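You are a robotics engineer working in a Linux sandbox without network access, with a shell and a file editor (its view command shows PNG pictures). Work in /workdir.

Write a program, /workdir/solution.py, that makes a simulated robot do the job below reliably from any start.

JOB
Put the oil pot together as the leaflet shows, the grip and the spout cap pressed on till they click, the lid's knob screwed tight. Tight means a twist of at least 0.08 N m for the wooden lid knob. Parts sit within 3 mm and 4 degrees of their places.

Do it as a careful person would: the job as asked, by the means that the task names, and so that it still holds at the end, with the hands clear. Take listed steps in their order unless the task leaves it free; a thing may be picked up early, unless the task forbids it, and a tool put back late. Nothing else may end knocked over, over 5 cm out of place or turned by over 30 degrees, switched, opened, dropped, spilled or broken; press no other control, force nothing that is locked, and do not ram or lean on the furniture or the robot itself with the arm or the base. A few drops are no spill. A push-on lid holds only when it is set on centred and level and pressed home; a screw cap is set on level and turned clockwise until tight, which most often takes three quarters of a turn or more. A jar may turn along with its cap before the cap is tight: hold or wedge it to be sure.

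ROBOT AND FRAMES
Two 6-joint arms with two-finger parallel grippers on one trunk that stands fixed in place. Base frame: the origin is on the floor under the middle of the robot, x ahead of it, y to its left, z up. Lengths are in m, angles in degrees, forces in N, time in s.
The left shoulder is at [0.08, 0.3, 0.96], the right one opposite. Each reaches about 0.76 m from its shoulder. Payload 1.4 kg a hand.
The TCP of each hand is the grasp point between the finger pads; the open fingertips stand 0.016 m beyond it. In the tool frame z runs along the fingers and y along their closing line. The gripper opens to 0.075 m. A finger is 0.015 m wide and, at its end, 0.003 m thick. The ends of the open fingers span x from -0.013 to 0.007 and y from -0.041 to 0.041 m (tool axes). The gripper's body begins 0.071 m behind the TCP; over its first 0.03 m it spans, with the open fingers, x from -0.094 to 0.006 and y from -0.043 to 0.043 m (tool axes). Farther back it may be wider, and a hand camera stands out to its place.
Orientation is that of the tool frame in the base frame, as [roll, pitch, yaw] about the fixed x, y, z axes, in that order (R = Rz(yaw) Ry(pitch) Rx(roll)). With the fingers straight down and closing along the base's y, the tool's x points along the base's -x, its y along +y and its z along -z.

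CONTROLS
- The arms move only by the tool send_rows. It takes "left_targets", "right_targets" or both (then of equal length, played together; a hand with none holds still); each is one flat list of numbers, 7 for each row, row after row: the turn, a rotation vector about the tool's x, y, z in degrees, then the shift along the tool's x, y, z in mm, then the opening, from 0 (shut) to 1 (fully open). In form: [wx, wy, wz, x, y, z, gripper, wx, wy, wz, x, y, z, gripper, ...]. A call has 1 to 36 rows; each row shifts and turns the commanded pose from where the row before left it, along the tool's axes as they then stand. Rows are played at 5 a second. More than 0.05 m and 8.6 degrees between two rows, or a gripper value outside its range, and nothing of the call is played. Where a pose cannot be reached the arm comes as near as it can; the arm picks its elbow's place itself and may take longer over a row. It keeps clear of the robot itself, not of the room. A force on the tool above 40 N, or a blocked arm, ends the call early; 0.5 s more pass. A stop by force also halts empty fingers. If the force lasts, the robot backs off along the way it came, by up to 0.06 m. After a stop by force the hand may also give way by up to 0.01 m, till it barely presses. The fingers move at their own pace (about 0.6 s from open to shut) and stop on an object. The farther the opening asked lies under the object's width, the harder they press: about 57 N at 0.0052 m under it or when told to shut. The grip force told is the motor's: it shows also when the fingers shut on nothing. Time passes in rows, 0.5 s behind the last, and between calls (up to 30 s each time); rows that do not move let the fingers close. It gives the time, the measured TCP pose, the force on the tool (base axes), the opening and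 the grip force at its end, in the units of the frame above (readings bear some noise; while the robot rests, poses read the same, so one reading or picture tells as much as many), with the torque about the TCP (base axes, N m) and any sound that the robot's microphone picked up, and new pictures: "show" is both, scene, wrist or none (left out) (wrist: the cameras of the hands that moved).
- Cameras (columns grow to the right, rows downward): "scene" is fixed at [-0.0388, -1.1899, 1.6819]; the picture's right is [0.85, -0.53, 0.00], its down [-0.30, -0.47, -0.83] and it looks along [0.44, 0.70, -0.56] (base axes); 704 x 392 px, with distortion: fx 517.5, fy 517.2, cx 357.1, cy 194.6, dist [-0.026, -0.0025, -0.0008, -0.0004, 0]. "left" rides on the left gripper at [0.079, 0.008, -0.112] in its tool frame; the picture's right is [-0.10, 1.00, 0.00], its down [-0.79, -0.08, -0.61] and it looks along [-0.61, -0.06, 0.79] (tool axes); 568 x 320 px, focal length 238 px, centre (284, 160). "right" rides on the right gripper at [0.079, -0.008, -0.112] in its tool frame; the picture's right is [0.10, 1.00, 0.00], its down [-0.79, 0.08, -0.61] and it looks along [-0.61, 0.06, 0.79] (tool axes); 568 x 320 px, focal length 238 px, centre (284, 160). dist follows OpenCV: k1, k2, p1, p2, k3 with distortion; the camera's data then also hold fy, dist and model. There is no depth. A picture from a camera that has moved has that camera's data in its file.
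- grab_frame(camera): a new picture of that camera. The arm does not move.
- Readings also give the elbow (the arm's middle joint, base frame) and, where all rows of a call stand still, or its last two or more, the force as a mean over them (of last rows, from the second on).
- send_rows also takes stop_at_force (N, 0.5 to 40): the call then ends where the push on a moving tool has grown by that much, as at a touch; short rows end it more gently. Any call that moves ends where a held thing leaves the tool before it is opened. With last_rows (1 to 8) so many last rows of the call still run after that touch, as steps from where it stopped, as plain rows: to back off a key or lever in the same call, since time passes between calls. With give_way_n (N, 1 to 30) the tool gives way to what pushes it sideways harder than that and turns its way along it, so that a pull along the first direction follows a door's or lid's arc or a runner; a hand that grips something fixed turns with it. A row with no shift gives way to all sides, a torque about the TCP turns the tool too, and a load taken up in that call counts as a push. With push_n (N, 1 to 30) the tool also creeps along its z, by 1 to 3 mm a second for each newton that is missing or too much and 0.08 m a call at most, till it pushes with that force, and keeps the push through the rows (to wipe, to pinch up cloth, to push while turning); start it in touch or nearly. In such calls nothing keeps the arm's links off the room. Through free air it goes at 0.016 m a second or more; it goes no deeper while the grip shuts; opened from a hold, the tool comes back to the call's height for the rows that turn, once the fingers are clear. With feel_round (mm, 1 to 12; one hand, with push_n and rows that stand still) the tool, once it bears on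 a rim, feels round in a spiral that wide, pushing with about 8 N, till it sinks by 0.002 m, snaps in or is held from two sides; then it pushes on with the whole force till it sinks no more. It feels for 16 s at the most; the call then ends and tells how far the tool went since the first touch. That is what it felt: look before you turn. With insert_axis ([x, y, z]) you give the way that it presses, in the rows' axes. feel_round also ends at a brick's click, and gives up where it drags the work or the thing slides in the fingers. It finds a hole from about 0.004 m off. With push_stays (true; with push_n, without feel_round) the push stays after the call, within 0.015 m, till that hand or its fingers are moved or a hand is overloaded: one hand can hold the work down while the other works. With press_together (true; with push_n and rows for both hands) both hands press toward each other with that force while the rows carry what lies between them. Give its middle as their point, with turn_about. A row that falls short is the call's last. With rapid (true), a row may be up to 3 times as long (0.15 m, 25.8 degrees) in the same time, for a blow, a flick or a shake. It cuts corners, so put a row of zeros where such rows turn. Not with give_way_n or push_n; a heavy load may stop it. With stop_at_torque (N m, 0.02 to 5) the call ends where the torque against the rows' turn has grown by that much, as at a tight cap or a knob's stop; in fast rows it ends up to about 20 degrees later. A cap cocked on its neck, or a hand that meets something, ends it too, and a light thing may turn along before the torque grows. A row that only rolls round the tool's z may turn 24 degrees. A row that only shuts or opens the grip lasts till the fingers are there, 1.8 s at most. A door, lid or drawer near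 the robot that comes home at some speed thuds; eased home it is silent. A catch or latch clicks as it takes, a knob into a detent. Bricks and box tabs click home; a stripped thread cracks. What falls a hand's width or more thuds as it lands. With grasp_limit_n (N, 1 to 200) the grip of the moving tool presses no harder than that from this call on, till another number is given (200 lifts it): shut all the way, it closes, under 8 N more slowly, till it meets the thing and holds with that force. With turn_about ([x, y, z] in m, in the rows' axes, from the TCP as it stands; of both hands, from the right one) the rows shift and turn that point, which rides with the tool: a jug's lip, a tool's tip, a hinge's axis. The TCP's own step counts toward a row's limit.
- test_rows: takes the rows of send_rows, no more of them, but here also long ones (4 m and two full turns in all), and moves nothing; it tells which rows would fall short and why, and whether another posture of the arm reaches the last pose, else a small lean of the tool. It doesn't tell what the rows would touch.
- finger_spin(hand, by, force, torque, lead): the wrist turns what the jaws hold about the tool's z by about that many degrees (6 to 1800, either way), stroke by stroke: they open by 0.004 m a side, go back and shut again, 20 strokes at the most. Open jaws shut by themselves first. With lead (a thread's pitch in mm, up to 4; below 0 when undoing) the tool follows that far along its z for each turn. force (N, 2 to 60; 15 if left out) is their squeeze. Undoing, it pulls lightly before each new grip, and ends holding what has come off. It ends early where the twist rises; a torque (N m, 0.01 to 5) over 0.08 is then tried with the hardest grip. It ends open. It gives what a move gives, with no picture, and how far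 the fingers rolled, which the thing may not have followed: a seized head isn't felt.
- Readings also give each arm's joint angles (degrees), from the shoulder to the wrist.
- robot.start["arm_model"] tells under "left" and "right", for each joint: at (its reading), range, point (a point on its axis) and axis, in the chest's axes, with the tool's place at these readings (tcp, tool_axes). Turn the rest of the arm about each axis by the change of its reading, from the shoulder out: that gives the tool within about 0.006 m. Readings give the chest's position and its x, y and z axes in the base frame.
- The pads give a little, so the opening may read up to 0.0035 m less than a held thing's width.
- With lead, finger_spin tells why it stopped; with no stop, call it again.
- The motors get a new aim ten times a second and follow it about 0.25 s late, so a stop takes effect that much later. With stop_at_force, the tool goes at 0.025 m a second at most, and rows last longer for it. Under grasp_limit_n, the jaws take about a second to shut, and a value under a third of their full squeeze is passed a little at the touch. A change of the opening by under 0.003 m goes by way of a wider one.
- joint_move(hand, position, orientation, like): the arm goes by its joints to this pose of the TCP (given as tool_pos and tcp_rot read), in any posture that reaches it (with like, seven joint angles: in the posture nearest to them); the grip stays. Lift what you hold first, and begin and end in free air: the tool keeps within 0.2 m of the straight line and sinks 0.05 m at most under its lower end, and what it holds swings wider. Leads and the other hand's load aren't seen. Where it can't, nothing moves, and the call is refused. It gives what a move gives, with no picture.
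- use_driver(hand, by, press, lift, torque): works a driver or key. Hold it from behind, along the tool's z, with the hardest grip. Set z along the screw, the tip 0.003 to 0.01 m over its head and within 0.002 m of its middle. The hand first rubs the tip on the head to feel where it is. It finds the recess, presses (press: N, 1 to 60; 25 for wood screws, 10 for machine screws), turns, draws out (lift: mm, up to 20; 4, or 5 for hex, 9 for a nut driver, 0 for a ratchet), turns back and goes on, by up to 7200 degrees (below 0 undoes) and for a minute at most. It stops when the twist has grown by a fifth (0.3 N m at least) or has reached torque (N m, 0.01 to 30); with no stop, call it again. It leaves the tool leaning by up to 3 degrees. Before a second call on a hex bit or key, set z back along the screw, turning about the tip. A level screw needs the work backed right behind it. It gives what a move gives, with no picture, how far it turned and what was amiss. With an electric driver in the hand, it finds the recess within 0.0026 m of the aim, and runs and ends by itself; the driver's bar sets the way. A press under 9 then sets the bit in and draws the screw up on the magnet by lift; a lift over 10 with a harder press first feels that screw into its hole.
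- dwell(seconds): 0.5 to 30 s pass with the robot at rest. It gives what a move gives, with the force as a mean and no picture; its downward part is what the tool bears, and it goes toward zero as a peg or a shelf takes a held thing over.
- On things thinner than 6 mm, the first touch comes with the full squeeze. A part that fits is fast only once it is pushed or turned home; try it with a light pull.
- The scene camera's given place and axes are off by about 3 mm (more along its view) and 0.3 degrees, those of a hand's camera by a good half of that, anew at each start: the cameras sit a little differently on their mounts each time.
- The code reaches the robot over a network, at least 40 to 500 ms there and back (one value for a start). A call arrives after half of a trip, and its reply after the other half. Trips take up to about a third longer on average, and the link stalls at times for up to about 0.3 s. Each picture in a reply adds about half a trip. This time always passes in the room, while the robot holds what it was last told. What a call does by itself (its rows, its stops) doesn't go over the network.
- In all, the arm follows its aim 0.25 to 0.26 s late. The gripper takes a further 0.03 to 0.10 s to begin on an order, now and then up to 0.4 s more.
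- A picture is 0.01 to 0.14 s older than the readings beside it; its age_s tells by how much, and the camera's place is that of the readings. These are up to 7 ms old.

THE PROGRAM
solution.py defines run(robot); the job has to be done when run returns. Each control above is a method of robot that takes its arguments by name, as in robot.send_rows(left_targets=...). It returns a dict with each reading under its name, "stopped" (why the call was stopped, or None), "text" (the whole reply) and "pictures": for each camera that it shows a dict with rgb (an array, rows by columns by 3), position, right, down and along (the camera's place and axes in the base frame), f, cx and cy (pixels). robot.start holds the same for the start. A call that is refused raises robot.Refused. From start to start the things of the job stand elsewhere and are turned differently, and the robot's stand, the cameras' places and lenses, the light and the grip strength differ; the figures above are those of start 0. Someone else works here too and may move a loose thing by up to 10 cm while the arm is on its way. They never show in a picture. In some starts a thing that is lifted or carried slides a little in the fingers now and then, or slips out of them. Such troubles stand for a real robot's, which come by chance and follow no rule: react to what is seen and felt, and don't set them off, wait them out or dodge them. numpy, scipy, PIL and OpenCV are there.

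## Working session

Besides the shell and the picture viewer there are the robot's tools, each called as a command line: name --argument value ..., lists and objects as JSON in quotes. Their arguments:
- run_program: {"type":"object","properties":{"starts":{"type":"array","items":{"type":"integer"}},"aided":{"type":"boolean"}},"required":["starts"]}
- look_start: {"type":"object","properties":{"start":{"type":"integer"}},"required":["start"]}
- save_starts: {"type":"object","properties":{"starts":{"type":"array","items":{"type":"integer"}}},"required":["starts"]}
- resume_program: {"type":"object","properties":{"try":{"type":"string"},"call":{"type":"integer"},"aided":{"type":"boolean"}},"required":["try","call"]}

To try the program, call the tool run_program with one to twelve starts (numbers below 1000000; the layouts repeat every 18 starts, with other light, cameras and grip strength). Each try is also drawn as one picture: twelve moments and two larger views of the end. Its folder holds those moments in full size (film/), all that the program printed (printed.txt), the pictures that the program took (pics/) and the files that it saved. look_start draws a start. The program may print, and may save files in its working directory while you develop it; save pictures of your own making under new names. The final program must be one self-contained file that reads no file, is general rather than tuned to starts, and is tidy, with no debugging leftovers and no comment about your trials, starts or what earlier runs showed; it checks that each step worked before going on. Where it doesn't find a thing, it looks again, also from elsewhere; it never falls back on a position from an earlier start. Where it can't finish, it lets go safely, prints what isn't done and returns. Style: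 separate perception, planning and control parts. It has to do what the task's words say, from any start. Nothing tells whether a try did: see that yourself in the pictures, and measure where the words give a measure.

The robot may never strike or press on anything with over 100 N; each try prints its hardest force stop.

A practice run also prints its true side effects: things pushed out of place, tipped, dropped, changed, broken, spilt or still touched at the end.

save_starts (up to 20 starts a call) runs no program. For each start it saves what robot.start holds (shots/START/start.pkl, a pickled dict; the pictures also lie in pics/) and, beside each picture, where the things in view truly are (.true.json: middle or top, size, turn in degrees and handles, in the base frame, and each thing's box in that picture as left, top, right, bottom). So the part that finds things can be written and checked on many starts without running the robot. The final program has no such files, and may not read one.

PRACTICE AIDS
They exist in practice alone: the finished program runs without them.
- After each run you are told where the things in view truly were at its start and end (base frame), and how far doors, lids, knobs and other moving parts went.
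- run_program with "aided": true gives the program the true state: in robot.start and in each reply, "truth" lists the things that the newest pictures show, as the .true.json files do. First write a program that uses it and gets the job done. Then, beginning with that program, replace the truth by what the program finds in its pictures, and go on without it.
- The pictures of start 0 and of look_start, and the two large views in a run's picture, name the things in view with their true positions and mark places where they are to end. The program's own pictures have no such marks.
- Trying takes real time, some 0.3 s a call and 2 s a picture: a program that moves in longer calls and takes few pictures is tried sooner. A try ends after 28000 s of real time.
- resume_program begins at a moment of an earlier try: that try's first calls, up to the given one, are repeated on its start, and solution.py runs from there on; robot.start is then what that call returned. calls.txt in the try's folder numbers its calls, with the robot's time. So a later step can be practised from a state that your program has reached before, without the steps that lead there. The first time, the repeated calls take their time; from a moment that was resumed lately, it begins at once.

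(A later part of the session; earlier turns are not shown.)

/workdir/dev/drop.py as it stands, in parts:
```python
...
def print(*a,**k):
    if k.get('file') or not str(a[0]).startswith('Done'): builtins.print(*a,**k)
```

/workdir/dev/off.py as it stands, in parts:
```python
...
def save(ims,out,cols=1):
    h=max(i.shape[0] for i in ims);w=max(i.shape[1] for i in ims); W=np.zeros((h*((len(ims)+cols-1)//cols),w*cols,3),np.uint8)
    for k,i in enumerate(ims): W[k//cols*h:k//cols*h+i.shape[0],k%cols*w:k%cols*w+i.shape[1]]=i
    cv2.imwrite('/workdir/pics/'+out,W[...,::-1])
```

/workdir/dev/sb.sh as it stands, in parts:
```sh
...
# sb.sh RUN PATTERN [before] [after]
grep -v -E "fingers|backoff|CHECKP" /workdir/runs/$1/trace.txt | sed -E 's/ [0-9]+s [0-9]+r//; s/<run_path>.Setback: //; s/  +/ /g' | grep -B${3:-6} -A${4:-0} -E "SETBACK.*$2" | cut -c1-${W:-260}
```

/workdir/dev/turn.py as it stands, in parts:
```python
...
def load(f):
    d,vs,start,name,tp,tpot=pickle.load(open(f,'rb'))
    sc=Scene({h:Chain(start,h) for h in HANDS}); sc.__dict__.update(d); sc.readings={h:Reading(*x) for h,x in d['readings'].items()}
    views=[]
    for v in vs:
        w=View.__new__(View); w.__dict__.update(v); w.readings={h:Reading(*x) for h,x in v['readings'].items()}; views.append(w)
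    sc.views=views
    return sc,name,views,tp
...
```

```bash
cd /workdir && cat mont.py; sed -n 183,200p runs/039_start250/calls.txt | tr '\n' ';'; for f in 185 195 197 200; do python -c "
import json;d=json.load(open('runs/039_start250/pics/${f}_right.json'));print('$f',{k:d[k] for k in d if k in ('position','along','right','down')})"; done; python mont.py /tmp/m.png 2 runs/039_start250/pics/185_right.png runs/039_start250/pics/195_right.png runs/039_start250/pics/197_right.png runs/039_start250/pics/200_right.png; cat dev/drop.py
```

```text
#!/usr/bin/env python3
"""mont.py out cols scale [rot] files..."""
import sys
from PIL import Image, ImageDraw
out,cols,scale=sys.argv[1],int(sys.argv[2]),float(sys.argv[3])
fs=sys.argv[4:]; rot=False; crop=None
if fs[0]=='rot': rot=True; fs=fs[1:]
if fs[0].startswith('crop='): crop=[int(v) for v in fs[0][5:].split(',')]; fs=fs[1:]
ims=[]
for f in fs:
    im=Image.open(f).convert('RGB')
    if crop: im=im.crop(crop)
    if rot: im=im.rotate(180)
    im=im.resize((int(im.width*scale),int(im.height*scale)),Image.LANCZOS)
    ImageDraw.Draw(im).text((3,3),'/'.join(f.split('/')[-3:]),fill=(255,255,0)); ims.append(im)
w=max(i.width for i in ims);h=max(i.height for i in ims)
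W=Image.new('RGB',(w*cols,h*((len(ims)+cols-1)//cols)))
for i,im in enumerate(ims): W.paste(im,((i%cols)*w,(i//cols)*h))
W.save(out)
183 433.1 s send_rows;184 466.4 s send_rows;185 467.4 s send_rows;186 476.4 s send_rows;187 477.3 s send_rows;188 486.4 s send_rows;189 487.4 s send_rows;190 494.3 s send_rows;191 494.6 s grab_frame;192 502.4 s send_rows;193 503.4 s send_rows;194 511.2 s send_rows;195 512.1 s send_rows;196 520.2 s send_rows;197 521.2 s send_rows;198 530.4 s send_rows;199 533.4 s send_rows;200 534.4 s send_rows;185 {'position': [0.2253, -0.3225, 0.8923], 'right': [-0.0357, 0.9941, -0.103], 'down': [0.1736, 0.1076, 0.9789], 'along': [0.9841, 0.0171, -0.1764]}
195 {'position': [0.2555, -0.3162, 0.9252], 'right': [-0.0134, 0.9966, -0.082], 'down': [0.5331, 0.0765, 0.8426], 'along': [0.846, -0.0323, -0.5323]}
197 {'position': [0.3016, -0.4224, 0.908], 'right': [-0.8643, 0.4935, -0.0976], 'down': [0.1584, 0.451, 0.8783], 'along': [0.4775, 0.7436, -0.468]}
200 {'position': [0.3057, -0.2102, 0.8982], 'right': [0.8598, 0.5097, -0.029], 'down': [0.2111, -0.3033, 0.9292], 'along': [0.4649, -0.8051, -0.3684]}

import random
LASTSTEP=6
TODROP={'cup':1,'cartridge':1,'strainer':1,'lid':1}; ARMED=[None]
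_approach=Job.approach
def approach(self,name,stop):
    if TODROP.get(name): TODROP[name]-=1; ARMED[0]=name
    return _approach(self,name,stop)
Job.approach=approach
_follow=Arm.follow
def follow(self,path,rest=2,**o):
    name=ARMED[0]
    if name and self.scene.held_by(self.hand)==name:
        ARMED[0]=None; k=random.SystemRandom().randrange(len(path)//4,len(path))
        say('INJECT',name,k,len(path))
        _follow(self,path[:k+1],rest=0)
        self.opening=PINCHES[name].width+0.012
        self.play([self.scene.aim_for(self.hand,p) for p in path[k+1:k+2]],rest=2)
        self.set_fingers(0.0); raise Setback(f'injected drop of the {name}')
    return _follow(self,path,rest,**o)
Arm.follow=follow
Job.ATTEMPTS=9
import builtins
def print(*a,**k):
    if k.get('file') or not str(a[0]).startswith('Done'): builtins.print(*a,**k)Traceback (most recent call last):
  File "/workdir/mont.py", line 5, in <module>
    out,cols,scale=sys.argv[1],int(sys.argv[2]),float(sys.argv[3])
                                                ~~~~~^^^^^^^^^^^^^
ValueError: could not convert string to float: 'runs/039_start250/pics/185_right.png'
```

```bash
cd /workdir && P=runs/039_start250/pics; python mont.py /tmp/m.png 2 1 $P/185_right.png $P/195_right.png $P/197_right.png $P/202_scene.png; sed -n 165,183p runs/039_start250/calls.txt | tr '\n' ';'
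```

```text
165 345.4 s send_rows;166 355.0 s send_rows;167 356.0 s send_rows;168 363.2 s send_rows;169 363.5 s grab_frame;170 371.9 s send_rows;171 372.9 s send_rows;172 381.1 s send_rows;173 382.0 s send_rows;174 390.7 s send_rows;175 391.6 s send_rows;176 401.6 s send_rows;177 404.6 s send_rows;178 405.6 s send_rows;179 412.9 s send_rows;180 413.9 s send_rows;181 422.2 s send_rows;182 423.2 s send_rows;183 433.1 s send_rows;
```

View /tmp/m.png

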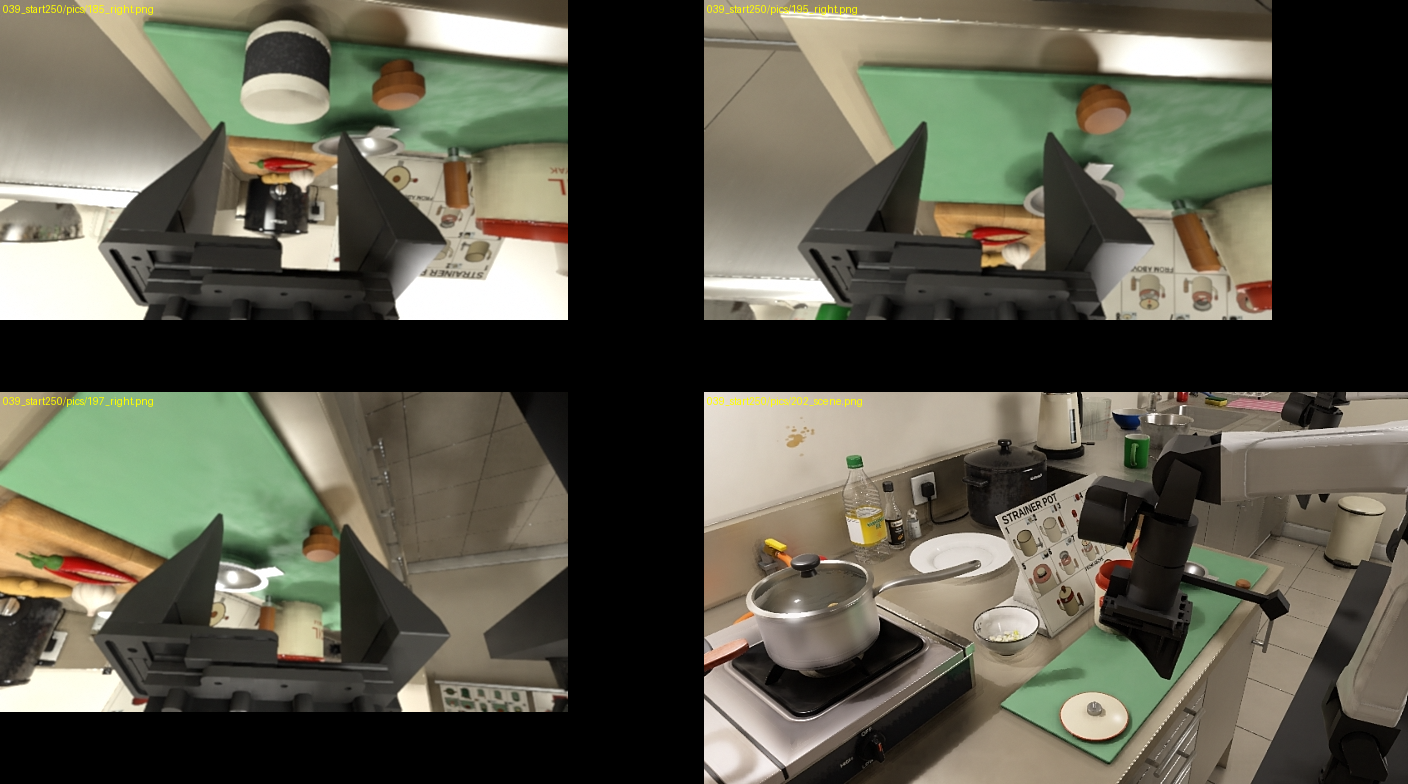

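```bash
cd /workdir && P=runs/039_start259/pics; ls $P/*.png | xargs -n1 basename | tr '\n' ' ' | sed 's/.png//g'; cat dev/spy.py; cat dev/exp.py | head -40; cat dev/resume.txt
```

```text
000_left 000_right 000_scene 004_scene 006_left 009_left 011_left 016_right 019_right 021_right 027_right 029_right 039_right 042_right 045_left 048_right 049_left 070_right 071_left 075_right 079_left 082_left 096_left 098_left 101_right 105_left 106_right 125_left 126_right 130_left 132_left 142_left 144_left 147_right 151_left 152_right 169_left 170_left 171_right 175_right 177_right 180_right 182_scene 184_left 187_left 189_scene 191_left 193_left 196_scene 198_left 200_left 203_scene 205_left 207_left 210_scene 212_left 214_left 217_scene 219_left 221_left 224_scene 226_left 228_left 230_left 234_right 236_right 238_right 249_right 251_right 253_left 259_right 260_left 278_right 279_left 282_right 284_right 294_right 296_right 298_left 303_right 304_left 321_right 322_left 325_left 327_left 330_left 332_left 342_left 344_left 346_right 352_left 353_right 361_left 362_right 365_right 367_right 376_right 378_right 380_left 383_right 384_left 396_right 397_left 401_left 403_left 415_left 425_left 435_left 445_left 454_left 464_left 465_left 475_left 485_left 495_left 505_left 515_left 522_left 530_left 536_left 538_left 541_left 544_right 547_left 549_left 571_left 573_left 575_left 578_right 581_left 583_left 584_left 603_left 605_left 607_left 610_right 

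import pickle, os, time, traceback
np.set_printoptions(suppress=True,linewidth=220,precision=1)
U=spread(1,1,1,1)
TN={'pot':'oil pot','cup':'filter cup','lid':'oil pot lid','strainer':'mesh strainer','cartridge':'charcoal cartridge','grip':'wooden grip','knob':'wooden lid knob','cap':'spout cap'}
MID={'pot':[7,0,50],'strainer':[0,-13.5,12.3],'cup':[0,0,39],'lid':[0,0,17.4],'cartridge':[0,0,21],'grip':[0,0,33],'knob':[0,0,13],'cap':[0,0,9]}
LASTSTEP=99; TRACE=[None]; T0=time.time()
def say(*a):
    if TRACE[0] is None: TRACE[0]=open('trace.txt','w')
    print(f'[{SPY.n} {SPY.t:.0f}s {time.time()-T0:.0f}r]',*a,file=TRACE[0],flush=True)
class Spy:
    def __init__(s): s.n=0; s.log=[]; s.truth={}; s.pics=[]; s.last=None; s.t=0; s.quiet=0; s.viewn=[]
    def see(s,r):
        for th in r.get('truth') or []: s.truth[th['name']]=th
    def __getattr__(s,k):
        f=getattr(s.robot,k)
        if k in('start','Refused'): return f
        def call(**kw):
            r=f(**kw); s.n+=1; s.see(r); s.last=r
            s.log.append(dict(r,call=k,args=kw,n=s.n))
            odd=[l for l in r['text'].split('\n') if l.strip() and not l.startswith(('time_s','left_','right_','chest','truth','stops so far','head pan','left joints allow','right joints allow'))]
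            if k!='grab_frame' and (r['stopped'] or (odd and 'show' not in kw) or 'heard' in r['text']): say('  TEXT',{a:b for a,b in kw.items() if 'targets' not in a},' | '.join(odd)[:400])
            if r.get('time_s'): s.t=r['time_s']
            return r
        return call
SPY=Spy()
def tdiff(scene,n):
    th=SPY.truth.get(TN[n])
    if th is None or n not in scene.local: return ''
    T=scene.pose(n); return f"err{(apply(T,np.array(MID[n])*MM)-th['centre'])*1000} tilt {tilt_of(T)/DEG:.1f}/{th['tilt']}"+(f" yaw {wrapped(yaw_of(T)-th['yaw']*DEG)/DEG:.1f}" if n in('pot','strainer') else '')
def tpose(n):
    th=SPY.truth.get(TN[n]); return th and upright(th['centre'],th['yaw']*DEG)@frame(-np.array(MID[n])*MM)
def tmis(n):
    if tpose(n) is None or tpose('pot') is None: return ''
    m=pose_to_step(inverse(tpose('pot')@frame(foot_on_pot(n)))@tpose(n))/U
    return f"TRUE{m[:3]} t{SPY.truth[TN[n]]['tilt']}"+(f" y{m[5]:.0f}" if n=='strainer' else '')
def wrap(cls,name,after=None,before=None):
    f=getattr(cls,name)
    def g(self,*a,**k):
        if before: before(self,*a,**k)
        r=f(self,*a,**k)
        if after: after(self,r,*a,**k)
        return r
    setattr(cls,name,g)
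NOTES=[]; LAST={}
_cs=colour_share
def colour_share(*a): LAST['col']=_cs(*a); return LAST['col']
_ip=is_plain
def is_plain(*a): LAST['plain']=np.array(a[:2],float); return _ip(*a)
wrap(Scene,'fit',lambda self,r,*a:LAST.update(fit=r))
wrap(Scene,'sightings',lambda self,r,*a:LAST.update(sight=r))
def _b(self,*a): self.surprise=-1
def _a(self,r,view,name,*a):
    f=LAST['fit']
    if f and not SPY.quiet: NOTES.append(f"{name[:4]}{'+' if r else '?' if r is None else '-'}%.2f/%d/%.1f/%.1f/%.0f"%(f.share,f.count,*LAST['col'],self.surprise))
wrap(Scene,'confirm',_a,_b)
wrap(Scene,'add_view',lambda self,r,*a:SPY.viewn.append(SPY.n))
def keep(self,view):
    st=self.setting(view); i=self.views.index(view)
    SPY.pics.append(dict(n=SPY.viewn[i],i=i,cam=view.camera,P={n:self.in_view(view,n)[0] for n in self.local},arms=(st[0][0].planes,st[0][0].first,st[0][1])))
def _a(self,r,view):
    say('look',self.views.index(view),view.camera,' '.join(NOTES).replace('0.','.')); NOTES.clear(); keep(self,view)
wrap(Scene,'study',_a)
wrap(Scene,'search',lambda self,r,view,name,*a:(LAST.get('sight') or a[1:]==(180,)) and say('  search',self.views.index(view),name,r,[(round(float(s),2),(p[:2,3]*1000).round().tolist(),round(tilt_of(p)/DEG)) for s,p in LAST.get('sight',[])[:2]],tdiff(self,name)),lambda *a:LAST.pop('sight',0))
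wrap(Scene,'find_turn',lambda self,r,name,v:say('  turn',name,r,len(v),LAST['plain'],tdiff(self,name)))
def _b(self,name,v): SPY.quiet=1; LAST['plain']=None
def _a(self,r,name,v): SPY.quiet=0; say('  lie',name,r,len(v),LAST['plain'] is not None and LAST['plain']*100,tdiff(self,name))
wrap(Scene,'find_lie',_a,_b)
wrap(Scene,'lose',None,lambda self,name:say('LOST',name,self.pose(name)[:3,3]*1000,'by',self.carrier[name]))
wrap(Arm,'settle',lambda self,r,goal,*a,**k:say('  settle',self.hand,self.error(goal)/U))
wrap(Arm,'set_fingers',lambda self,r,o,**k:say('  fingers',self.hand,round(o*1000,1),'->',round(self.reading.opening*1000,1),SPY.last[self.hand+'_gripper_force']))
wrap(Arm,'travel',lambda self,r,goal,*a:say('  travel',self.hand,goal[:3,3]*1000,'q',(self.reading.joints/DEG).round(),'err',self.error(goal)/U))
wrap(Arm,'back_off',lambda self,r:say('  backoff',self.hand,self.pose[:3,3]*1000))
SINK=[]
def _st(self): return '%.1f,%.1f,%.1f L%.0f F%.0f'%(*(-self.error(SINK[0])[:3]*1000),self.lag[2]*1000,self.reading.force[2])
wrap(Arm,'move',lambda self,r,*a,**k:SINK and SINK.append(_st(self)))
def _a(self,r,*a,**k): say('  sink',round(r*1000,1),' | '.join(SINK[1:][-9:])); del SINK[1:]
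def _b(self,goal,*a,**k): SINK[:]=[goal]
wrap(Arm,'sink',_a,_b)
wrap(Job,'press_on',lambda self,*a:say('  press',' | '.join(SINK[1:])))
def stack(sc,*names):
    for n in names: n in sc.local and say('   SITS',n,sc.misfit(n)/U,tmis(n))
wrap(Job,'take',lambda self,r,name:say('took',name,self.scene.carrier[name],'lean',round(180-tilt_of(self.scene.local[name])/DEG),tdiff(self.scene,name)))
wrap(Job,'line_up',lambda self,r,name,stop:say('lined',name,tdiff(self.scene,name),'pot',tdiff(self.scene,'pot'),r[1]))
wrap(Job,'put_on',lambda self,r,name,stop:(say('PUT',name,'pot',SPY.truth.get(TN['pot'],{}).get('centre'),SPY.truth.get(TN['pot'],{}).get('yaw')),stack(self.scene,name)))
wrap(Job,'put_down',lambda self,r,name,pose:say('PUTDOWN',name,pose[:3,3]*1000,tdiff(self.scene,name)))
wrap(Job,'slide',lambda self,r,name:say('SLID',r,name,self.scene.pose(name)[:3,3]*1000),lambda self,name:(checkpoint(self,'slide'),say('SLIDE',name,self.scene.pose(name)[:3,3]*1000)))
wrap(Job,'push_tab',lambda self,r:say('PUSHED',r))
wrap(Lookout,'inspect_top',lambda self,r:stack(self.scene,'strainer'))
wrap(Lookout,'inspect',lambda self,r,name,*a:(say('inspected',name,len(r)),stack(self.scene,*[n for n in('cup','strainer','lid',name)[:3+(name not in LOOSE)] if self.scene.root(n)=='pot'])))
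wrap(Lookout,'seek',lambda self,r,name:say('found',name,tdiff(self.scene,name)),lambda self,name:say('SEEK',name))
REL=[None,0]
def _rel():
    t=SPY.truth
    if TN['knob'] not in t or TN['lid'] not in t: return ''
    rel=t[TN['knob']]['yaw']-t[TN['lid']]['yaw']
    if REL[0] is not None: REL[1]+=wrapped((rel-REL[0]+40)*DEG)/DEG-40
    REL[0]=rel; return f"REL {REL[1]:.0f} lidyaw {t[TN['lid']]['yaw']} knobz {t[TN['knob']]['foot_top_z'][0]-t[TN['lid']]['foot_top_z'][0]:.3f} t{t[TN['knob']]['tilt']}"
wrap(Arm,'twist',lambda self,r,axis,angle,shift,*a,**k:say('  twist',round(angle/DEG),'stop',r,'shift',shift[:2]*1000),lambda self,axis,*a,**k:say('  before',_rel(),'lid',self.scene.misfit('lid')[:2]*1000,tmis('lid'),'str',tmis('strainer'),'cup',tmis('cup'),'inhand',apply(inverse(self.pose),axis)*1000))
wrap(Job,'recover',lambda self,r:checkpoint(self,'rec'),lambda self:say('SETBACK',traceback.format_exc().strip().split('\n')[-1][:200]))
OPS=[]; DEPTH=[0]
def record(name):
    f=getattr(Scene,name)
    def g(self,*a):
        if not DEPTH[0]:
            b=[('view',self.views.index(x)) if isinstance(x,View) else ('views',[self.views.index(v) for v in x]) if isinstance(x,list) else ('reply',SPY.n) if isinstance(x,dict) else x for x in a]
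            OPS.append((name,b,SPY.n,dict(self.unsure)))
        DEPTH[0]+=1
        try: return f(self,*a)
        finally: DEPTH[0]-=1
    setattr(Scene,name,g)
for _n in 'note add_view find_board study search_missing make_sure search search_seat pick_up slacken loosen place leave_on_board stir lose disbelieve leave_on_pot leave_shifted doubt find_turn find_tab'.split():
    if hasattr(Scene,_n): record(_n)
SK=('mean','covariance','local','carrier','board','unsure','doubts','dropped','mishaps')
def checkpoint(job,tag):
    sc=job.scene
    pickle.dump(dict(n=SPY.n,start={k:v for k,v in job.first.items() if k!='pictures'},scene={k:getattr(sc,k) for k in SK},readings={h:tuple(sc.readings[h]) for h in HANDS},arms={h:(a.aim,a.opening) for h,a in job.arms.items()},step=job.step,slides=job.slides,screwed=job.screwed,truth=SPY.truth),open(f'ck_{SPY.n}.pkl','wb')); say('CHECKPOINT',tag)
def restore(job,ck):
    for k,v in ck['scene'].items(): setattr(job.scene,k,v)
    for h,a in job.arms.items(): a.aim,a.opening=ck['arms'][h]
    job.scene.readings={h:Reading(*ck['readings'][h]) for h in HANDS}
    job.scene.unsure={n:0 for n in job.scene.unsure}; job.slides=ck['slides']; job.screwed=ck['screwed']; job.chances=3; job.first=ck['start']; SPY.n=ck['n']; SPY.truth.update(ck['truth']); job.skip=ck['step']
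_attempt=Job.attempt
def attempt(self,step):
    self.step+=1
    if self.step<self.skip or self.step>LASTSTEP: return True
    if self.step==1: [say(n,tdiff(self.scene,n)) for n in SHAPES]
    if self.step: checkpoint(self,f'step {self.step}')
    return _attempt(self,step)
Job.attempt=attempt
def run(robot):
    SPY.robot=robot; SPY.see(robot.start); SPY.log.append(dict(robot.start,call='start',n=0))
    if robot.start.get('time_s',1)>0:
        ck=pickle.load(open(open('/workdir/dev/resume.txt').read().strip(),'rb')); SPY.start=ck['start']; job=Job(SPY); restore(job,ck); SPY.log[0]['ck']=ck
    else:
        job=Job(SPY); job.first=robot.start; job.skip=0
    job.step=-1; SPY.job=job
    try:
        job.run(); SPY.grab_frame(camera='scene'); say('END'); stack(job.scene,*SEATS); say(_rel())
    except Exception: traceback.print_exc(); say(traceback.format_exc())
    pickle.dump((SPY.log,SPY.pics),open('spy.pkl','wb')); pickle.dump(OPS,open('ops.pkl','wb'))

def run(robot):
    SPY.robot=robot; SPY.see(robot.start)
    ck=pickle.load(open(open('/workdir/dev/resume.txt').read().strip(),'rb')); SPY.start=ck['start']; job=Job(SPY); restore(job,ck)
    r=SPY.dwell(seconds=0.5); job.scene.note(r); job.step=-1
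    for a in job.arms.values(): a.aim=a.reading.pose; a.opening=FULL_OPENING
    job.scene.lose('strainer')
    globals()['LASTSTEP']=5
    try: job.run()
    except Exception: traceback.print_exc()
/workdir/runs/033_start241/ck_185.pkl
```

```bash
cd /workdir && cat src/c_vision.py
```

```text
# ======================================================================================
# Perception: pictures and edge fitting
# ======================================================================================

# log(red / green) of each material; shadows hardly change it.
HUE = np.array([-0.32, 1.1, 0.42, 0.06, 0.02, 0.0, 0.0, 0.08])

Edges = namedtuple("Edges", "points pixels normals sides ring scale")
Fit = namedtuple("Fit", "pose information gradient share count sought likeness")


def hue(colours):
    return np.log((colours[..., 0] + 6) / (colours[..., 1] + 6))


def yellowness(colours):
    return np.log((colours[..., 1] + 6) / (colours[..., 2] + 6))


def lightness(colours):
    return np.log(colours.mean(-1) + 10)


def is_green(colours):
    red, yellow = hue(colours), yellowness(colours)
    return (red < -0.08) & (yellow > 0.05) & (yellow - red > 0.34)


def is_glaring(colours):
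    return colours.min(-1) > 240


def colour_cast(rgb, otherwise):
    """How much redder and less blue than in white light the picture shows the green board, if it shows it."""
    colours = cv2.resize(rgb, None, fx=0.25, fy=0.25, interpolation=cv2.INTER_AREA).astype(float)
    green = colours[is_green(colours) & (colours.max(-1) < 245)]
    return np.median(hue(green) + yellowness(green)) / 2 + 0.012 if len(green) > 150 else otherwise


class View:
    """One picture, freed of its colour cast, with its lens and the readings that go with it."""

    def __init__(self, camera, picture, readings, last_cast):
        self.camera, self.readings = camera, readings
        rgb = np.ascontiguousarray(picture["rgb"], np.uint8)
        self.cast = colour_cast(rgb, last_cast)
        unclipped = np.clip((255.0 - rgb.min(-1, keepdims=True)) / 40, 0, 1)
        self.rgb = np.clip(rgb * np.exp(self.cast * unclipped * [-1, 0, 1]), 0, 255).round().astype(np.uint8)
        self.size = np.array(self.rgb.shape[1::-1])
        self.focal = np.array([picture["f"], picture.get("fy", picture["f"])])
        self.centre = np.array([picture["cx"], picture["cy"]]) - 0.5
        self.distortion = picture.get("dist")
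        axes = np.column_stack([picture["right"], picture["down"], picture["along"]])
        self.told_pose = step_to_pose(pose_to_step(frame(picture["position"], axes)))

    def project(self, points):
        """Pixels of points given in the camera's axes."""
        xy = points[..., :2] / np.maximum(points[..., 2:], 0.005)
        if self.distortion is not None:
            k1, k2, p1, p2, k3 = self.distortion
            xy = np.clip(xy, -1.8, 1.8)
            x, y, r2 = xy[..., 0], xy[..., 1], (xy ** 2).sum(-1)
            bounded = np.minimum(r2, 3.0)
            gain = 1 + bounded * (k1 + bounded * (k2 + bounded * k3))
            xy = np.stack([x * gain + 2 * p1 * x * y + p2 * (r2 + 2 * x * x),
                           y * gain + 2 * p2 * x * y + p1 * (r2 + 2 * y * y)], -1)
        return xy * self.focal + self.centre

    def rays(self, pixels):
        """Directions, in the camera's axes, of these pixels."""
        rays = np.c_[(pixels - self.centre) / self.focal, np.ones(len(pixels))]
        for _ in range(4):
            rays[:, :2] += (pixels - self.project(rays)) / self.focal
        return rays

    def lattice(self, spacing):
        """Pixels spread evenly over the picture, as rows by columns by 2."""
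        return np.stack(np.meshgrid(*(np.arange(0, size, spacing) + (spacing - 1) / 2 for size in self.size)), -1)

    def shows(self, pixels):
        return ((pixels > 2) & (pixels < self.size - 3)).all(-1)

    def colours(self, pixels):
        """Colours at a two-dimensional array of pixels."""
        colours = cv2.remap(self.rgb, pixels.astype(np.float32), None, cv2.INTER_LINEAR, borderMode=cv2.BORDER_REPLICATE)
        return colours.astype(np.float32)


def cast_all(placed, rays):
    """Depth and material of the nearest of the (shape, pose in the camera) along each ray."""
    hits = [shape.cast(inverse(pose)[:3, 3], rays @ pose[:3, :3]) for shape, pose in placed]
    depth, material = (np.array(column) for column in zip(*hits))
    return depth.min(0), material[depth.argmin(0), np.arange(len(rays))]


def visible_edges(view, shape, pose, others, beyond=0.0):
    """The edges that the shape shows at this pose in the camera, with the materials on their two sides."""
    pixel = max(pose[2, 3], 0.08) / view.focal[0]
    outline = shape.outline(inverse(pose)[:3, 3], 2.5 * pixel)
    points, tangents, ring = (column[length(outline[0][:, :2]) >= beyond] for column in outline)
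    seen, tangents = apply(pose, points), tangents @ pose[:3, :3].T
    across = np.cross(tangents, seen)
    across /= length(across)[:, None]
    depth, material = cast_all([(shape, pose)] + others, np.vstack([seen - 1e-4 * across, seen + 1e-4 * across]))
    buried = ((1 - depth.reshape(2, -1)) * length(seen)).min(0)
    keep = (buried < np.where(ring, 3, 0.5) * MM) & (seen[:, 2] > 0.04)
    pixels = view.project(seen)
    along = view.project(seen + 1e-4 * tangents) - pixels
    sideways = (view.project(seen + 1e-4 * across) - pixels) / 1e-4
    normals = along[:, ::-1] * [1, -1] / (length(along)[:, None] + 1e-12)
    scale = (normals * sideways).sum(1)
    edges = Edges(points, pixels, normals * np.sign(scale)[:, None], material.reshape(2, -1).T, ring, np.abs(scale))
    return select(edges, keep)


def select(edges, keep):
    return Edges(*(column[keep] for column in edges))


def expected_steps(edges):
    """Signs of the steps in hue and in lightness across each edge, 0 where they are not known."""
    change = HUE[edges.sides[:, 1]] - HUE[edges.sides[:, 0]]
    hole = edges.sides == HOLE
    darker = hole | (edges.sides == BLACK) & (edges.sides[:, ::-1] == CREAM)
    return np.sign(change) * (np.abs(change) > 0.2) * ~(edges.ring | hole.any(1)), 1.0 * darker[:, 0] - darker[:, 1]


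def is_telling(edges):
    hue_sign, light_sign = expected_steps(edges)
    return (hue_sign != 0) | (light_sign != 0) | edges.ring


def edge_strength(edges, before, middle, after):
    """From 0 to 1, how well the colours across each edge (edges by trials by 3) match what it should show."""
    hue_sign, light_sign = (sign[:, None] for sign in expected_steps(edges))
    hue_before, hue_after = hue(before), hue(after)
    light_step = lightness(after) - lightness(before)
    warm = HUE[edges.sides].max(1)[:, None]
    warm_seen = np.maximum(hue_before, hue_after)
    by_hue = np.clip(hue_sign * (hue_after - hue_before) / (0.14 + 0.22 * warm) - 0.3, 0, 1)
    by_hue *= np.where(warm > 0.2, warm_seen > 0.1 * warm, np.abs(warm_seen) < 0.28)
    by_light = np.clip(light_sign * light_step / 0.4 - 0.3, 0, 1)
    by_shade = np.clip(np.abs(light_step) / 0.25 - 0.25, 0, 0.7)
    redder = (hue(middle) - warm_seen) * (0.5 + middle[..., 1] / 150)  # glare makes the ring pale
    by_ring = np.clip(redder / 0.06 - 0.2, 0, 1) * (hue(middle) > -0.06)
    return np.where(edges.ring[:, None], by_ring, np.where(hue_sign, by_hue, np.where(light_sign, by_light, by_shade)))


def edge_candidates(view, shape, edges, reach):
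    """Offsets (px) along each edge's normal at which the picture has such an edge, and their strengths."""
    pad = 10
    offsets = np.arange(-2 * reach - pad, 2 * reach + pad + 1) / 2
    across = edges.pixels[:, None] + offsets[:, None] * edges.normals[:, None]
    along = (edges.normals[:, ::-1] * [1, -1])[:, None]
    colours = sum(view.colours(across + k * along) for k in (-1, 0, 1)) / 3
    slopes = gaussian_filter1d(colours, 1.3, axis=1, order=1)
    colours = gaussian_filter1d(colours, 0.7, axis=1)
    rows, columns = np.arange(len(across))[:, None], np.arange(pad - 1, len(offsets) - pad + 1)
    response = length(slopes)[:, columns]
    half = np.zeros((len(across), 1), int)
    if edges.ring.any():
        half[edges.ring, 0] = np.clip(np.round(edges.scale[edges.ring] * shape.ring[2]), 2, 5)
        redder = slopes[..., 0] - slopes[..., 1]
        both = np.sqrt(np.maximum(redder[rows, columns - half], 0) * np.maximum(-redder[rows, columns + half], 0))
        response = np.where(edges.ring[:, None], both, response)
    left, middle, right = response[:, :-2], response[:, 1:-1], response[:, 2:]
    peak = (middle > left) & (middle >= right)
    columns = columns[1:-1]
    before, after = colours[rows, columns - half - 3], colours[rows, columns + half + 3]
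    strength = edge_strength(edges, before, colours[:, columns], after)
    return offsets[columns] + peak * 0.25 * (right - left) / np.maximum(2 * middle - left - right, 1e-6), strength * peak


def pose_jacobian(view, pose, edges):
    """How each edge moves along its normal (px) with a shift and turn of the part in its own axes."""
    seen = apply(pose, edges.points)
    slope = np.stack([((view.project(seen + 1e-5 * axis) - edges.pixels) * edges.normals).sum(1)
                      for axis in pose[:3, :3].T], 1) / 1e-5
    return np.hstack([slope, np.cross(edges.points, slope)])


def best_shift(edges, telling, strength, reach):
    """Each edge's offset (px) under the shift of the whole outline that meets most candidates."""
    grid = np.array(list(itertools.product(np.arange(-reach, reach + 1), repeat=2)))
    grid = grid[length(grid) <= reach]
    blurred = gaussian_filter1d(maximum_filter1d(strength[telling], 5, axis=1), 1.5, axis=1)
    index = np.round(2 * (edges.normals[telling] @ grid.T + reach)).astype(int)
    score = np.take_along_axis(blurred, index, 1).sum(0) * (1 - 0.15 * length(grid) / reach)
    return edges.normals @ grid[score.argmax()]


def fit_shape(view, shape, guess, covariance, others, reach, sure=False, beyond=0.0):
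    """Fits the shape's pose in the camera to the picture, starting within reach (px) of the guess.

    Where the part is sure to be there, mere changes of shade will do if it shows few edges of colour.
    Only what lies beyond the given distance from the part's axis is fitted.
    """
    prior = np.zeros((7, 7))
    prior[:6, :6], prior[6, 6] = np.linalg.inv(covariance), 1 / 0.2 ** 2  # the last is the outline's bleed, px
    pose = guess
    for stage, widths in enumerate(((3.0, 2.5, 2.0, 1.5), (1.5, 1.1, 0.8), (0.8, 0.7, 0.7))):
        edges = visible_edges(view, shape, pose, others, beyond)
        edges = select(edges, view.shows(edges.pixels))
        telling = is_telling(edges)
        telling |= sure and telling.sum() < 0.2 * len(telling)
        if telling.sum() < 8:
            return None
        offsets, strength = edge_candidates(view, shape, edges, reach + 3 if stage == 0 else 5)
        jacobian = np.c_[pose_jacobian(view, pose, edges), expected_steps(edges)[0]]
        to_guess = np.r_[pose_to_step(inverse(pose) @ guess), 0]
        expected = best_shift(edges, telling, strength[:, 6:-6], reach) if stage == 0 else np.zeros(len(telling))
        trust = np.where(edges.ring, 2.0, np.where(telling, 1.0, 0.5 * (stage > 0))) / 0.7 ** 2
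        for width in widths:
            nearness = np.exp(-0.5 * ((offsets - expected[:, None]) / width) ** 2)
            liking = strength * nearness
            found = offsets[np.arange(len(offsets)), liking.argmax(1)]
            weighted = jacobian.T * liking.max(1) * trust / max(1.0, width ** 2)
            information, gradient = weighted @ jacobian, weighted @ found
            step = np.linalg.solve(information + prior, gradient + prior @ to_guess)
            expected = jacobian @ step
        pose = pose @ step_to_pose(step[:6])
    met = telling & (liking.max(1) > 0.25)
    glare = is_glaring(view.colours(edges.pixels[:, None] + edges.normals[:, None] * [[-2], [2]])).any(1)
    sought = np.where(edges.ring & glare & ~met, 0.3, telling).sum()
    likeness = (nearness * (strength > 0.1)).max(1).sum() / (len(met) + 5)  # by all edges, even faint ones
    gradient = gradient - information[:, :6] @ step[:6]
    bleed = information[:6, 6] / (information[6, 6] + prior[6, 6])
    return Fit(pose, information[:6, :6] - np.outer(bleed, information[6, :6]), gradient[:6] - bleed * gradient[6],
               met.sum() / sought, met.sum(), sought, likeness)


def face_spots(shape, pose, others):
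    """Points (camera's axes) spread over what the shape shows of itself, and their materials."""
    skin = apply(pose, shape.skin(12))
    flat = skin[:, :2] / np.maximum(skin[:, 2:], 0.02)
    shares = np.array(list(itertools.product(np.linspace(0.16, 0.84, 6), repeat=2)))
    rays = np.c_[flat.min(0) + shares * np.ptp(flat, axis=0), np.ones(len(shares))]
    depth, material = cast_all([(shape, pose)], rays)
    keep = depth < (cast_all(others, rays)[0] if others else np.inf)
    return rays[keep] * depth[keep, None], material[keep]


def looks_like(materials, colours):
    """Whether the colours (spots by trials by 3) may be those of the spots' materials."""
    red, yellow = hue(colours), yellowness(colours)
    grey, bright = np.abs(red - 0.05) < 0.22, colours.mean(-1)
    pink = (red > 0.13) & (yellow < 0.3 * red) & (bright > 100)
    tests = np.stack([red < -0.17, (red > 0.4) & (red > 1.3 * yellow) | pink,
                      (red > 0.16) & (red < 0.8) & (yellow > 0.6 * red),
                      grey & (bright > 45), grey & (yellow < 0.28), grey & (bright < 85), red > -0.17])
    return tests[materials, np.arange(len(materials))]


def edge_evidence(view, shape, edges):
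    """How strongly the picture speaks for these edges or, below 0, against them."""
    offsets, strength = edge_candidates(view, shape, edges, 2)
    strength = (strength * (1 - 0.1 * offsets ** 2)).max(1)
    inside = edges.pixels + edges.normals * np.where(edges.sides[:, :1] == ROOM, 2.5, -2.5)
    own = looks_like(edges.sides.min(1, initial=HOLE), view.colours(inside[:, None]))[:, 0]
    credible = own | (edges.sides != ROOM).all(1)  # the room is full of other things' edges
    return np.where(is_telling(edges), strength - 0.2, 0.6 * (strength * credible - 0.25)).sum()


def colour_share(view, shape, pose, others):
    """The share of the shape's face that has its colours, and the share that is in sight."""
    spots, materials = face_spots(shape, pose, others)
    pixels = view.project(spots)
    shown = view.shows(pixels)
    if not shown.any():
        return 0.0, 0.0
    matches = looks_like(materials, view.colours(pixels[:, None]))[shown]
    return matches.mean(), shown.sum() / len(face_spots(shape, pose, [])[0])


def score_shifts(view, shape, pose, shifts, is_free):
    """How well the picture shows the shape at each of many small shifts (camera's axes) of its pose."""
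    scores = np.zeros(len(shifts))
    spots, materials = face_spots(shape, pose, [])
    if len(spots) < 8:
        return scores
    pixels = view.project(spots[:, None] + shifts)
    free = is_free(pixels)
    coloured = (looks_like(materials, view.colours(pixels)) & free).sum(0) / np.maximum(free.sum(0), 1)
    likely = (free.mean(0) > 0.55) & (coloured > 0.65)
    if not likely.any():
        return scores
    edges = visible_edges(view, shape, pose, [])
    telling = np.flatnonzero(is_telling(edges))
    if len(telling) < 8:
        return scores
    edges = select(edges, telling[::1 + len(telling) // 50])
    pixels = view.project(apply(pose, edges.points)[:, None] + shifts[likely])
    free, normals = is_free(pixels), edges.normals[:, None] * np.where(edges.ring, 1.3, 0.8)[:, None, None]
    before, after = view.colours(pixels - 3 * normals), view.colours(pixels + 3 * normals)
    strength = np.max([edge_strength(edges, before, view.colours(pixels + k * normals), after) for k in (-1, 0, 1)], 0)
    scores[likely] = coloured[likely] * (strength * free).sum(0) / (0.8 * free.sum(0) + 0.2 * len(free))
    return scores
```

```bash
cd /workdir && P=runs/039_start259/pics; python mont.py /tmp/m.png 3 0.85 $P/004_scene.png $P/016_right.png $P/019_right.png $P/175_right.png $P/177_right.png $P/180_right.png $P/182_scene.png $P/184_left.png $P/187_left.png $P/228_left.png $P/230_left.png $P/234_right.png
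```

```text
(no output)
```

View /tmp/m.png

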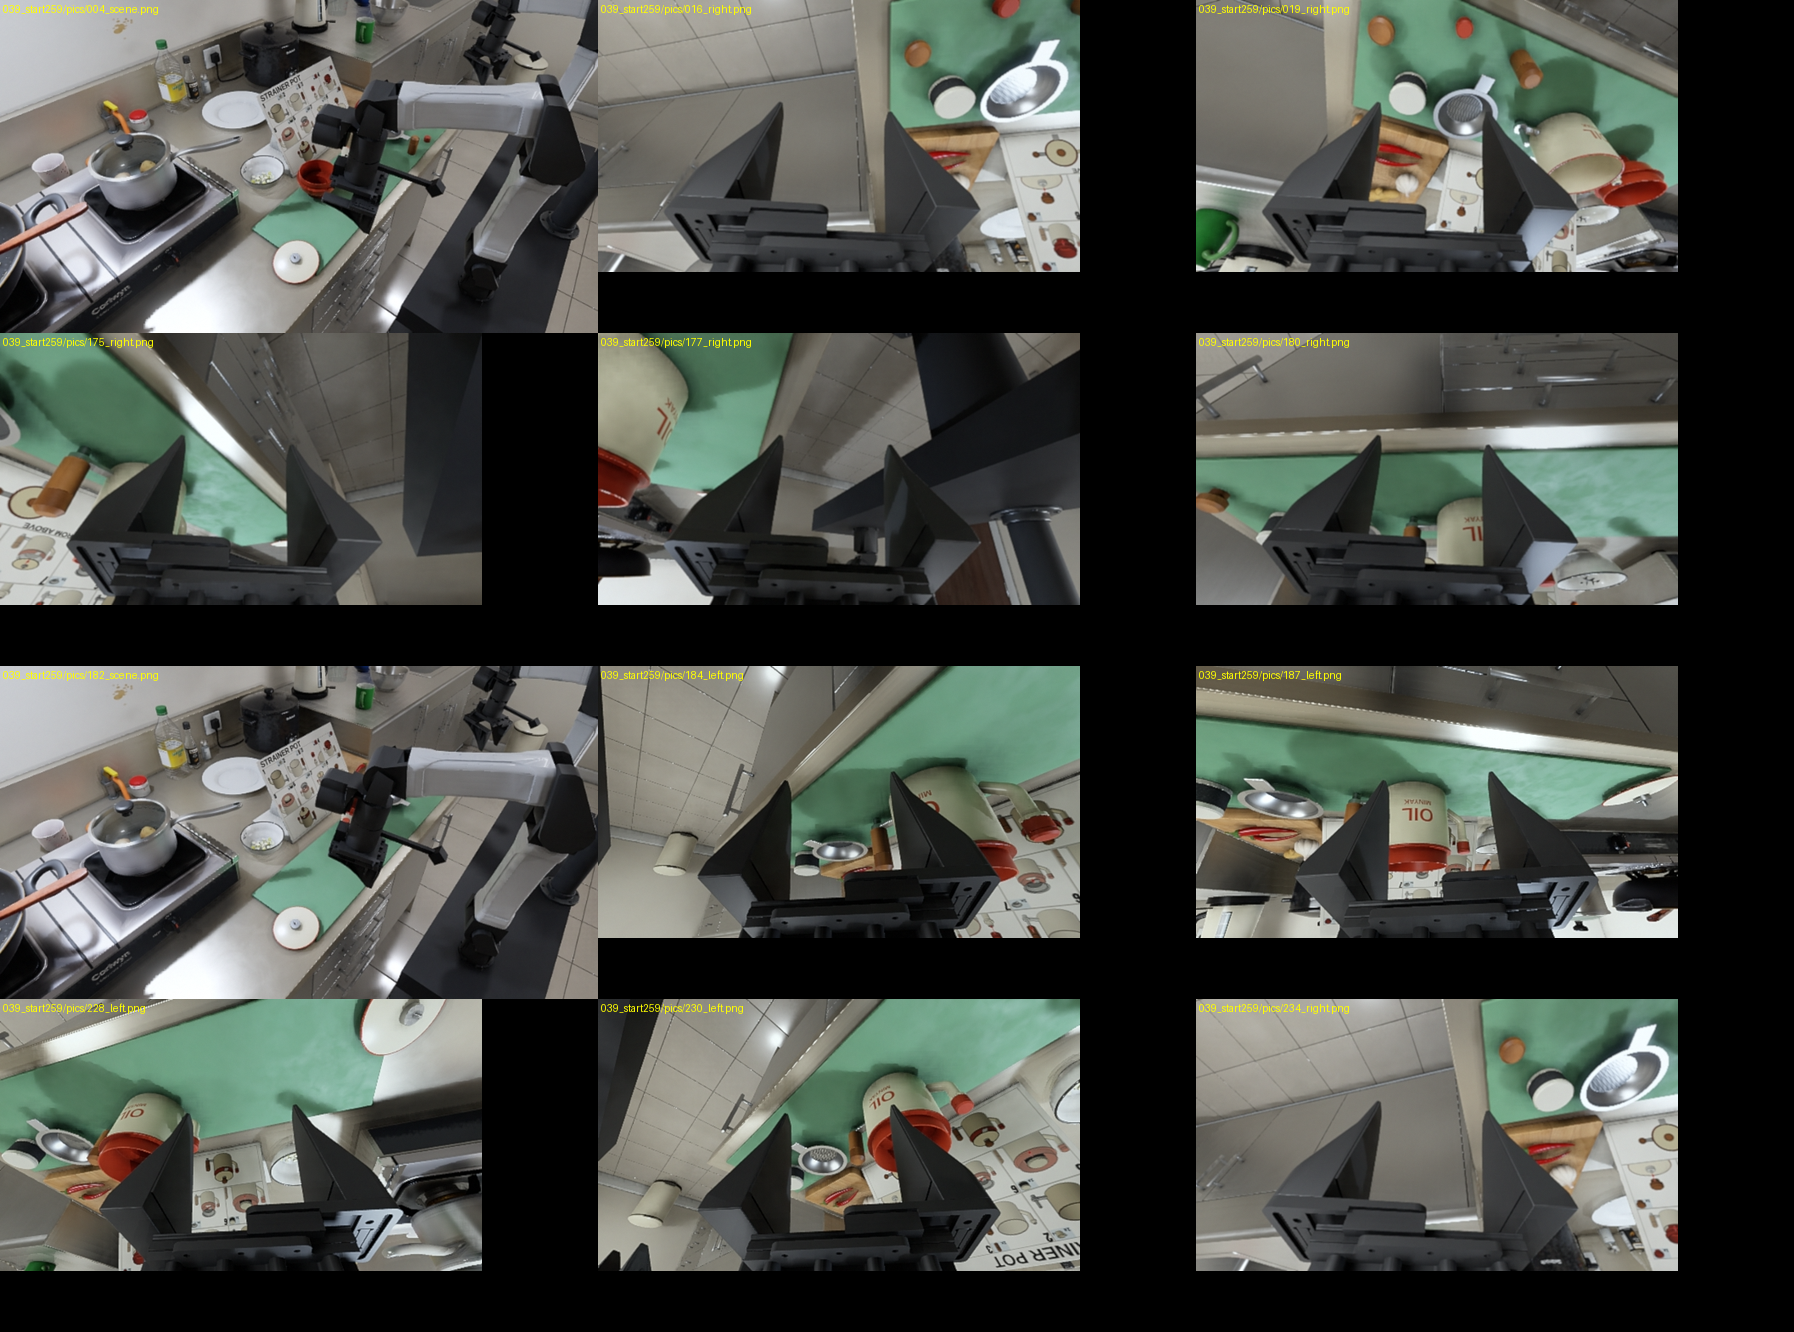

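```bash
cd /workdir && for s in 1 5 7 8 9 12 14; do echo "== $s"; grep -E "INJECT|LOST|SETBACK" runs/038_start$s/trace.txt | sed -E 's/ [0-9]+s [0-9]+r//; s/<run_path>.Setback: //; s/  +/ /g' | cut -c1-90 | tr '\n' ';' | cut -c1-1100; echo; done
```

```text
== 1
[70] SETBACK the cap is not where it was;[126] INJECT cup 15 17;[129] SETBACK injected drop of the cup;[129] LOST cup [497.8 16.8 904.9] by left;[144] INJECT cartridge 16 24;[147] SETBACK injected drop of the cartridge;[147] LOST cartridge [515.3 -42.4 961.2] by right;[201] INJECT strainer 14 16;[204] SETBACK injected drop of the strainer;[204] LOST strainer [497.5 14.9 925.1] by right;[224] INJECT lid 14 24;[227] SETBACK injected drop of the lid;[227] LOST lid [519.3 121. 959.2] by left;[254] SETBACK the lid is not where it was;[280] SETBACK the lid cannot be made out;[302] SETBACK the lid is not in sight;[324] SETBACK the lid is not in sight;[352] SETBACK the fingers missed the lid;[368] SETBACK the fingers missed the lid;[383] SETBACK the fingers missed the lid;[398] SETBACK the fingers missed the lid;

== 5
[119] INJECT cup 19 20;[122] SETBACK injected drop of the cup;[122] LOST cup [445.8 -49.1 903.1] by left;[136] INJECT cartridge 8 21;[139] SETBACK injected drop of the cartridge;[139] LOST cartridge [ 408.8 -146.8 933.5] by right;[191] INJECT strainer 10 29;[194] SETBACK injected drop of the strainer;[194] LOST strainer [ 462.5 -105.4 943.8] by right;[222] SETBACK the strainer is not in sight;[250] SETBACK the strainer is not in sight;[278] SETBACK the strainer is not in sight;[306] SETBACK the strainer is not in sight;[334] SETBACK the strainer is not in sight;[362] SETBACK the strainer is not in sight;[390] SETBACK the strainer is not in sight;[419] SETBACK the strainer is not in sight;

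== 7
[119] INJECT cup 3 14;[122] SETBACK injected drop of the cup;[122] LOST cup [536.8 229.1 916.1] by left;[144] SETBACK the cup is not in sight;[166] SETBACK the cup is not in sight;[188] SETBACK the cup is not in sight;[210] SETBACK the cup is not in sight;[232] SETBACK the cup is not in sight;[254] SETBACK the cup is not in sight;[276] SETBACK the cup is not in sight;[298] SETBACK the cup is not in sight;

== 8
[119] INJECT cup 14 18;[122] SETBACK injected drop of the cup;[122] LOST cup [ 500.1 -127.9 930.4] by right;[135] SETBACK stopped in row 10 (right hand): the held thing left the tool; the commanded ;[135] LOST cartridge [ 379.5 -336.6 847.9] by right;[148] INJECT cartridge 6 20;[151] SETBACK injected drop of the cartridge;[151] LOST cartridge [ 454.6 -258.6 917.8] by right;[206] INJECT strainer 8 16;[209] SETBACK injected drop of the strainer;[209] LOST strainer [ 514.1 -179.2 940.5] by right;[241] SETBACK the top of the pot cannot be made out;[267] SETBACK the strainer cannot be made out;[299] SETBACK the top of the pot cannot be made out;[317] SETBACK the strainer cannot be made out;[350] SETBACK the top of the pot cannot be made out;[377] SETBACK the strainer cannot be made out;[409] SETBACK the top of the pot cannot be made out;[429] SETBACK the strainer cannot be made out;

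== 9
[116] INJECT cup 15 17;[119] SETBACK injected drop of the cup;[119] LOST cup [399.4 46.1 903.9] by left;[135] INJECT cartridge 16 18;[138] SETBACK injected drop of the cartridge;[138] LOST cartridge [400.1 44.3 921.8] by right;[150] SETBACK the cartridge is not where it was;[215] INJECT strainer 10 22;[218] SETBACK injected drop of the strainer;[218] LOST strainer [394.6 -59.2 953.8] by right;[248] SETBACK the strainer cannot be made out;[271] SETBACK the strainer is not in sight;[284] SETBACK the strainer cannot be made out;[307] SETBACK the strainer is not in sight;[342] SETBACK the strainer cannot be made out;[365] SETBACK the strainer is not in sight;[391] SETBACK the strainer cannot be made out;[413] SETBACK the strainer is not in sight;

== 12
[115] INJECT cup 5 18;[118] SETBACK injected drop of the cup;[118] LOST cup [515.7 30. 909.3] by right;[145] SETBACK the cup cannot be made out;[171] SETBACK the cup cannot be made out;[197] SETBACK the cup cannot be made out;[223] SETBACK the cup cannot be made out;[249] SETBACK the cup cannot be made out;[275] SETBACK the cup cannot be made out;[301] SETBACK the cup cannot be made out;[327] SETBACK the cup cannot be made out;

== 14
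[124] INJECT cup 5 18;[127] SETBACK injected drop of the cup;[127] LOST cup [522.2 145.9 906.3] by left;[139] SETBACK the cup cannot be made out;[153] SETBACK the cup cannot be made out;[167] SETBACK the cup cannot be made out;[183] SETBACK the cup cannot be made out;[199] SETBACK the cup cannot be made out;[213] SETBACK the cup cannot be made out;[229] SETBACK the cup cannot be made out;[245] SETBACK the cup cannot be made out;
```

```bash
cd /workdir && grep -H "LOST" runs/0[0-3][0-7]_*/trace.txt runs/0[0-2][89]_*/trace.txt 2>/dev/null | grep -E "by (left|right)" | sed -E 's/runs\///; s/\/trace.txt//; s/ [0-9]+s [0-9]+r//' | cut -c1-100
```

```text
017_start11:[244] LOST strainer [ 558.7 -204.2  835.1] by right
022_start100:[291] LOST lid [515.3 358.  860.8] by left
025_start209:[132] LOST cup [556.3 191.9 835. ] by left
025_start209:[162] LOST cup [495.6 232.1 836. ] by left
025_start210:[284] LOST lid [387.8 269.8 833.6] by left
027_start125:[240] LOST strainer [ 510.9 -261.9  875.3] by right
027_start142:[251] LOST lid [427.5 323.3 842.5] by left
032_start238:[272] LOST lid [524.8 166.4 928.5] by left
032_start241:[243] LOST lid [419.7 450.6 863.3] by left
033_start11:[278] LOST lid [457.1 391.5 846.7] by left
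033_start209:[171] LOST cartridge [ 425.2 -214.9  870.6] by right
033_start209:[283] LOST lid [550.5  -5.5 923. ] by left
033_start238:[223] LOST cartridge [ 506.6 -388.5  837.8] by right
018_start10:[162] LOST cup [578.1  27.5 911.9] by left
```

```bash
cd /workdir && python - <<'EOF'
from PIL import Image, ImageDraw
W=Image.new('RGB',(1280,380*4))
for i,s in enumerate((1,5,7,8)):
    im=Image.open(f'runs/038_start{s}/film.png').crop((0,620,1280,1000)); ImageDraw.Draw(im).text((3,3),str(s),fill=(255,0,0)); W.paste(im,(0,380*i))
W.save('/tmp/m.png')
W=Image.new('RGB',(1280,380*3))
for i,s in enumerate((9,12,14)):
    im=Image.open(f'runs/038_start{s}/film.png').crop((0,620,1280,1000)); ImageDraw.Draw(im).text((3,3),str(s),fill=(255,0,0)); W.paste(im,(0,380*i))
W.save('/tmp/m2.png')
EOF
```

```text
(no output)
```

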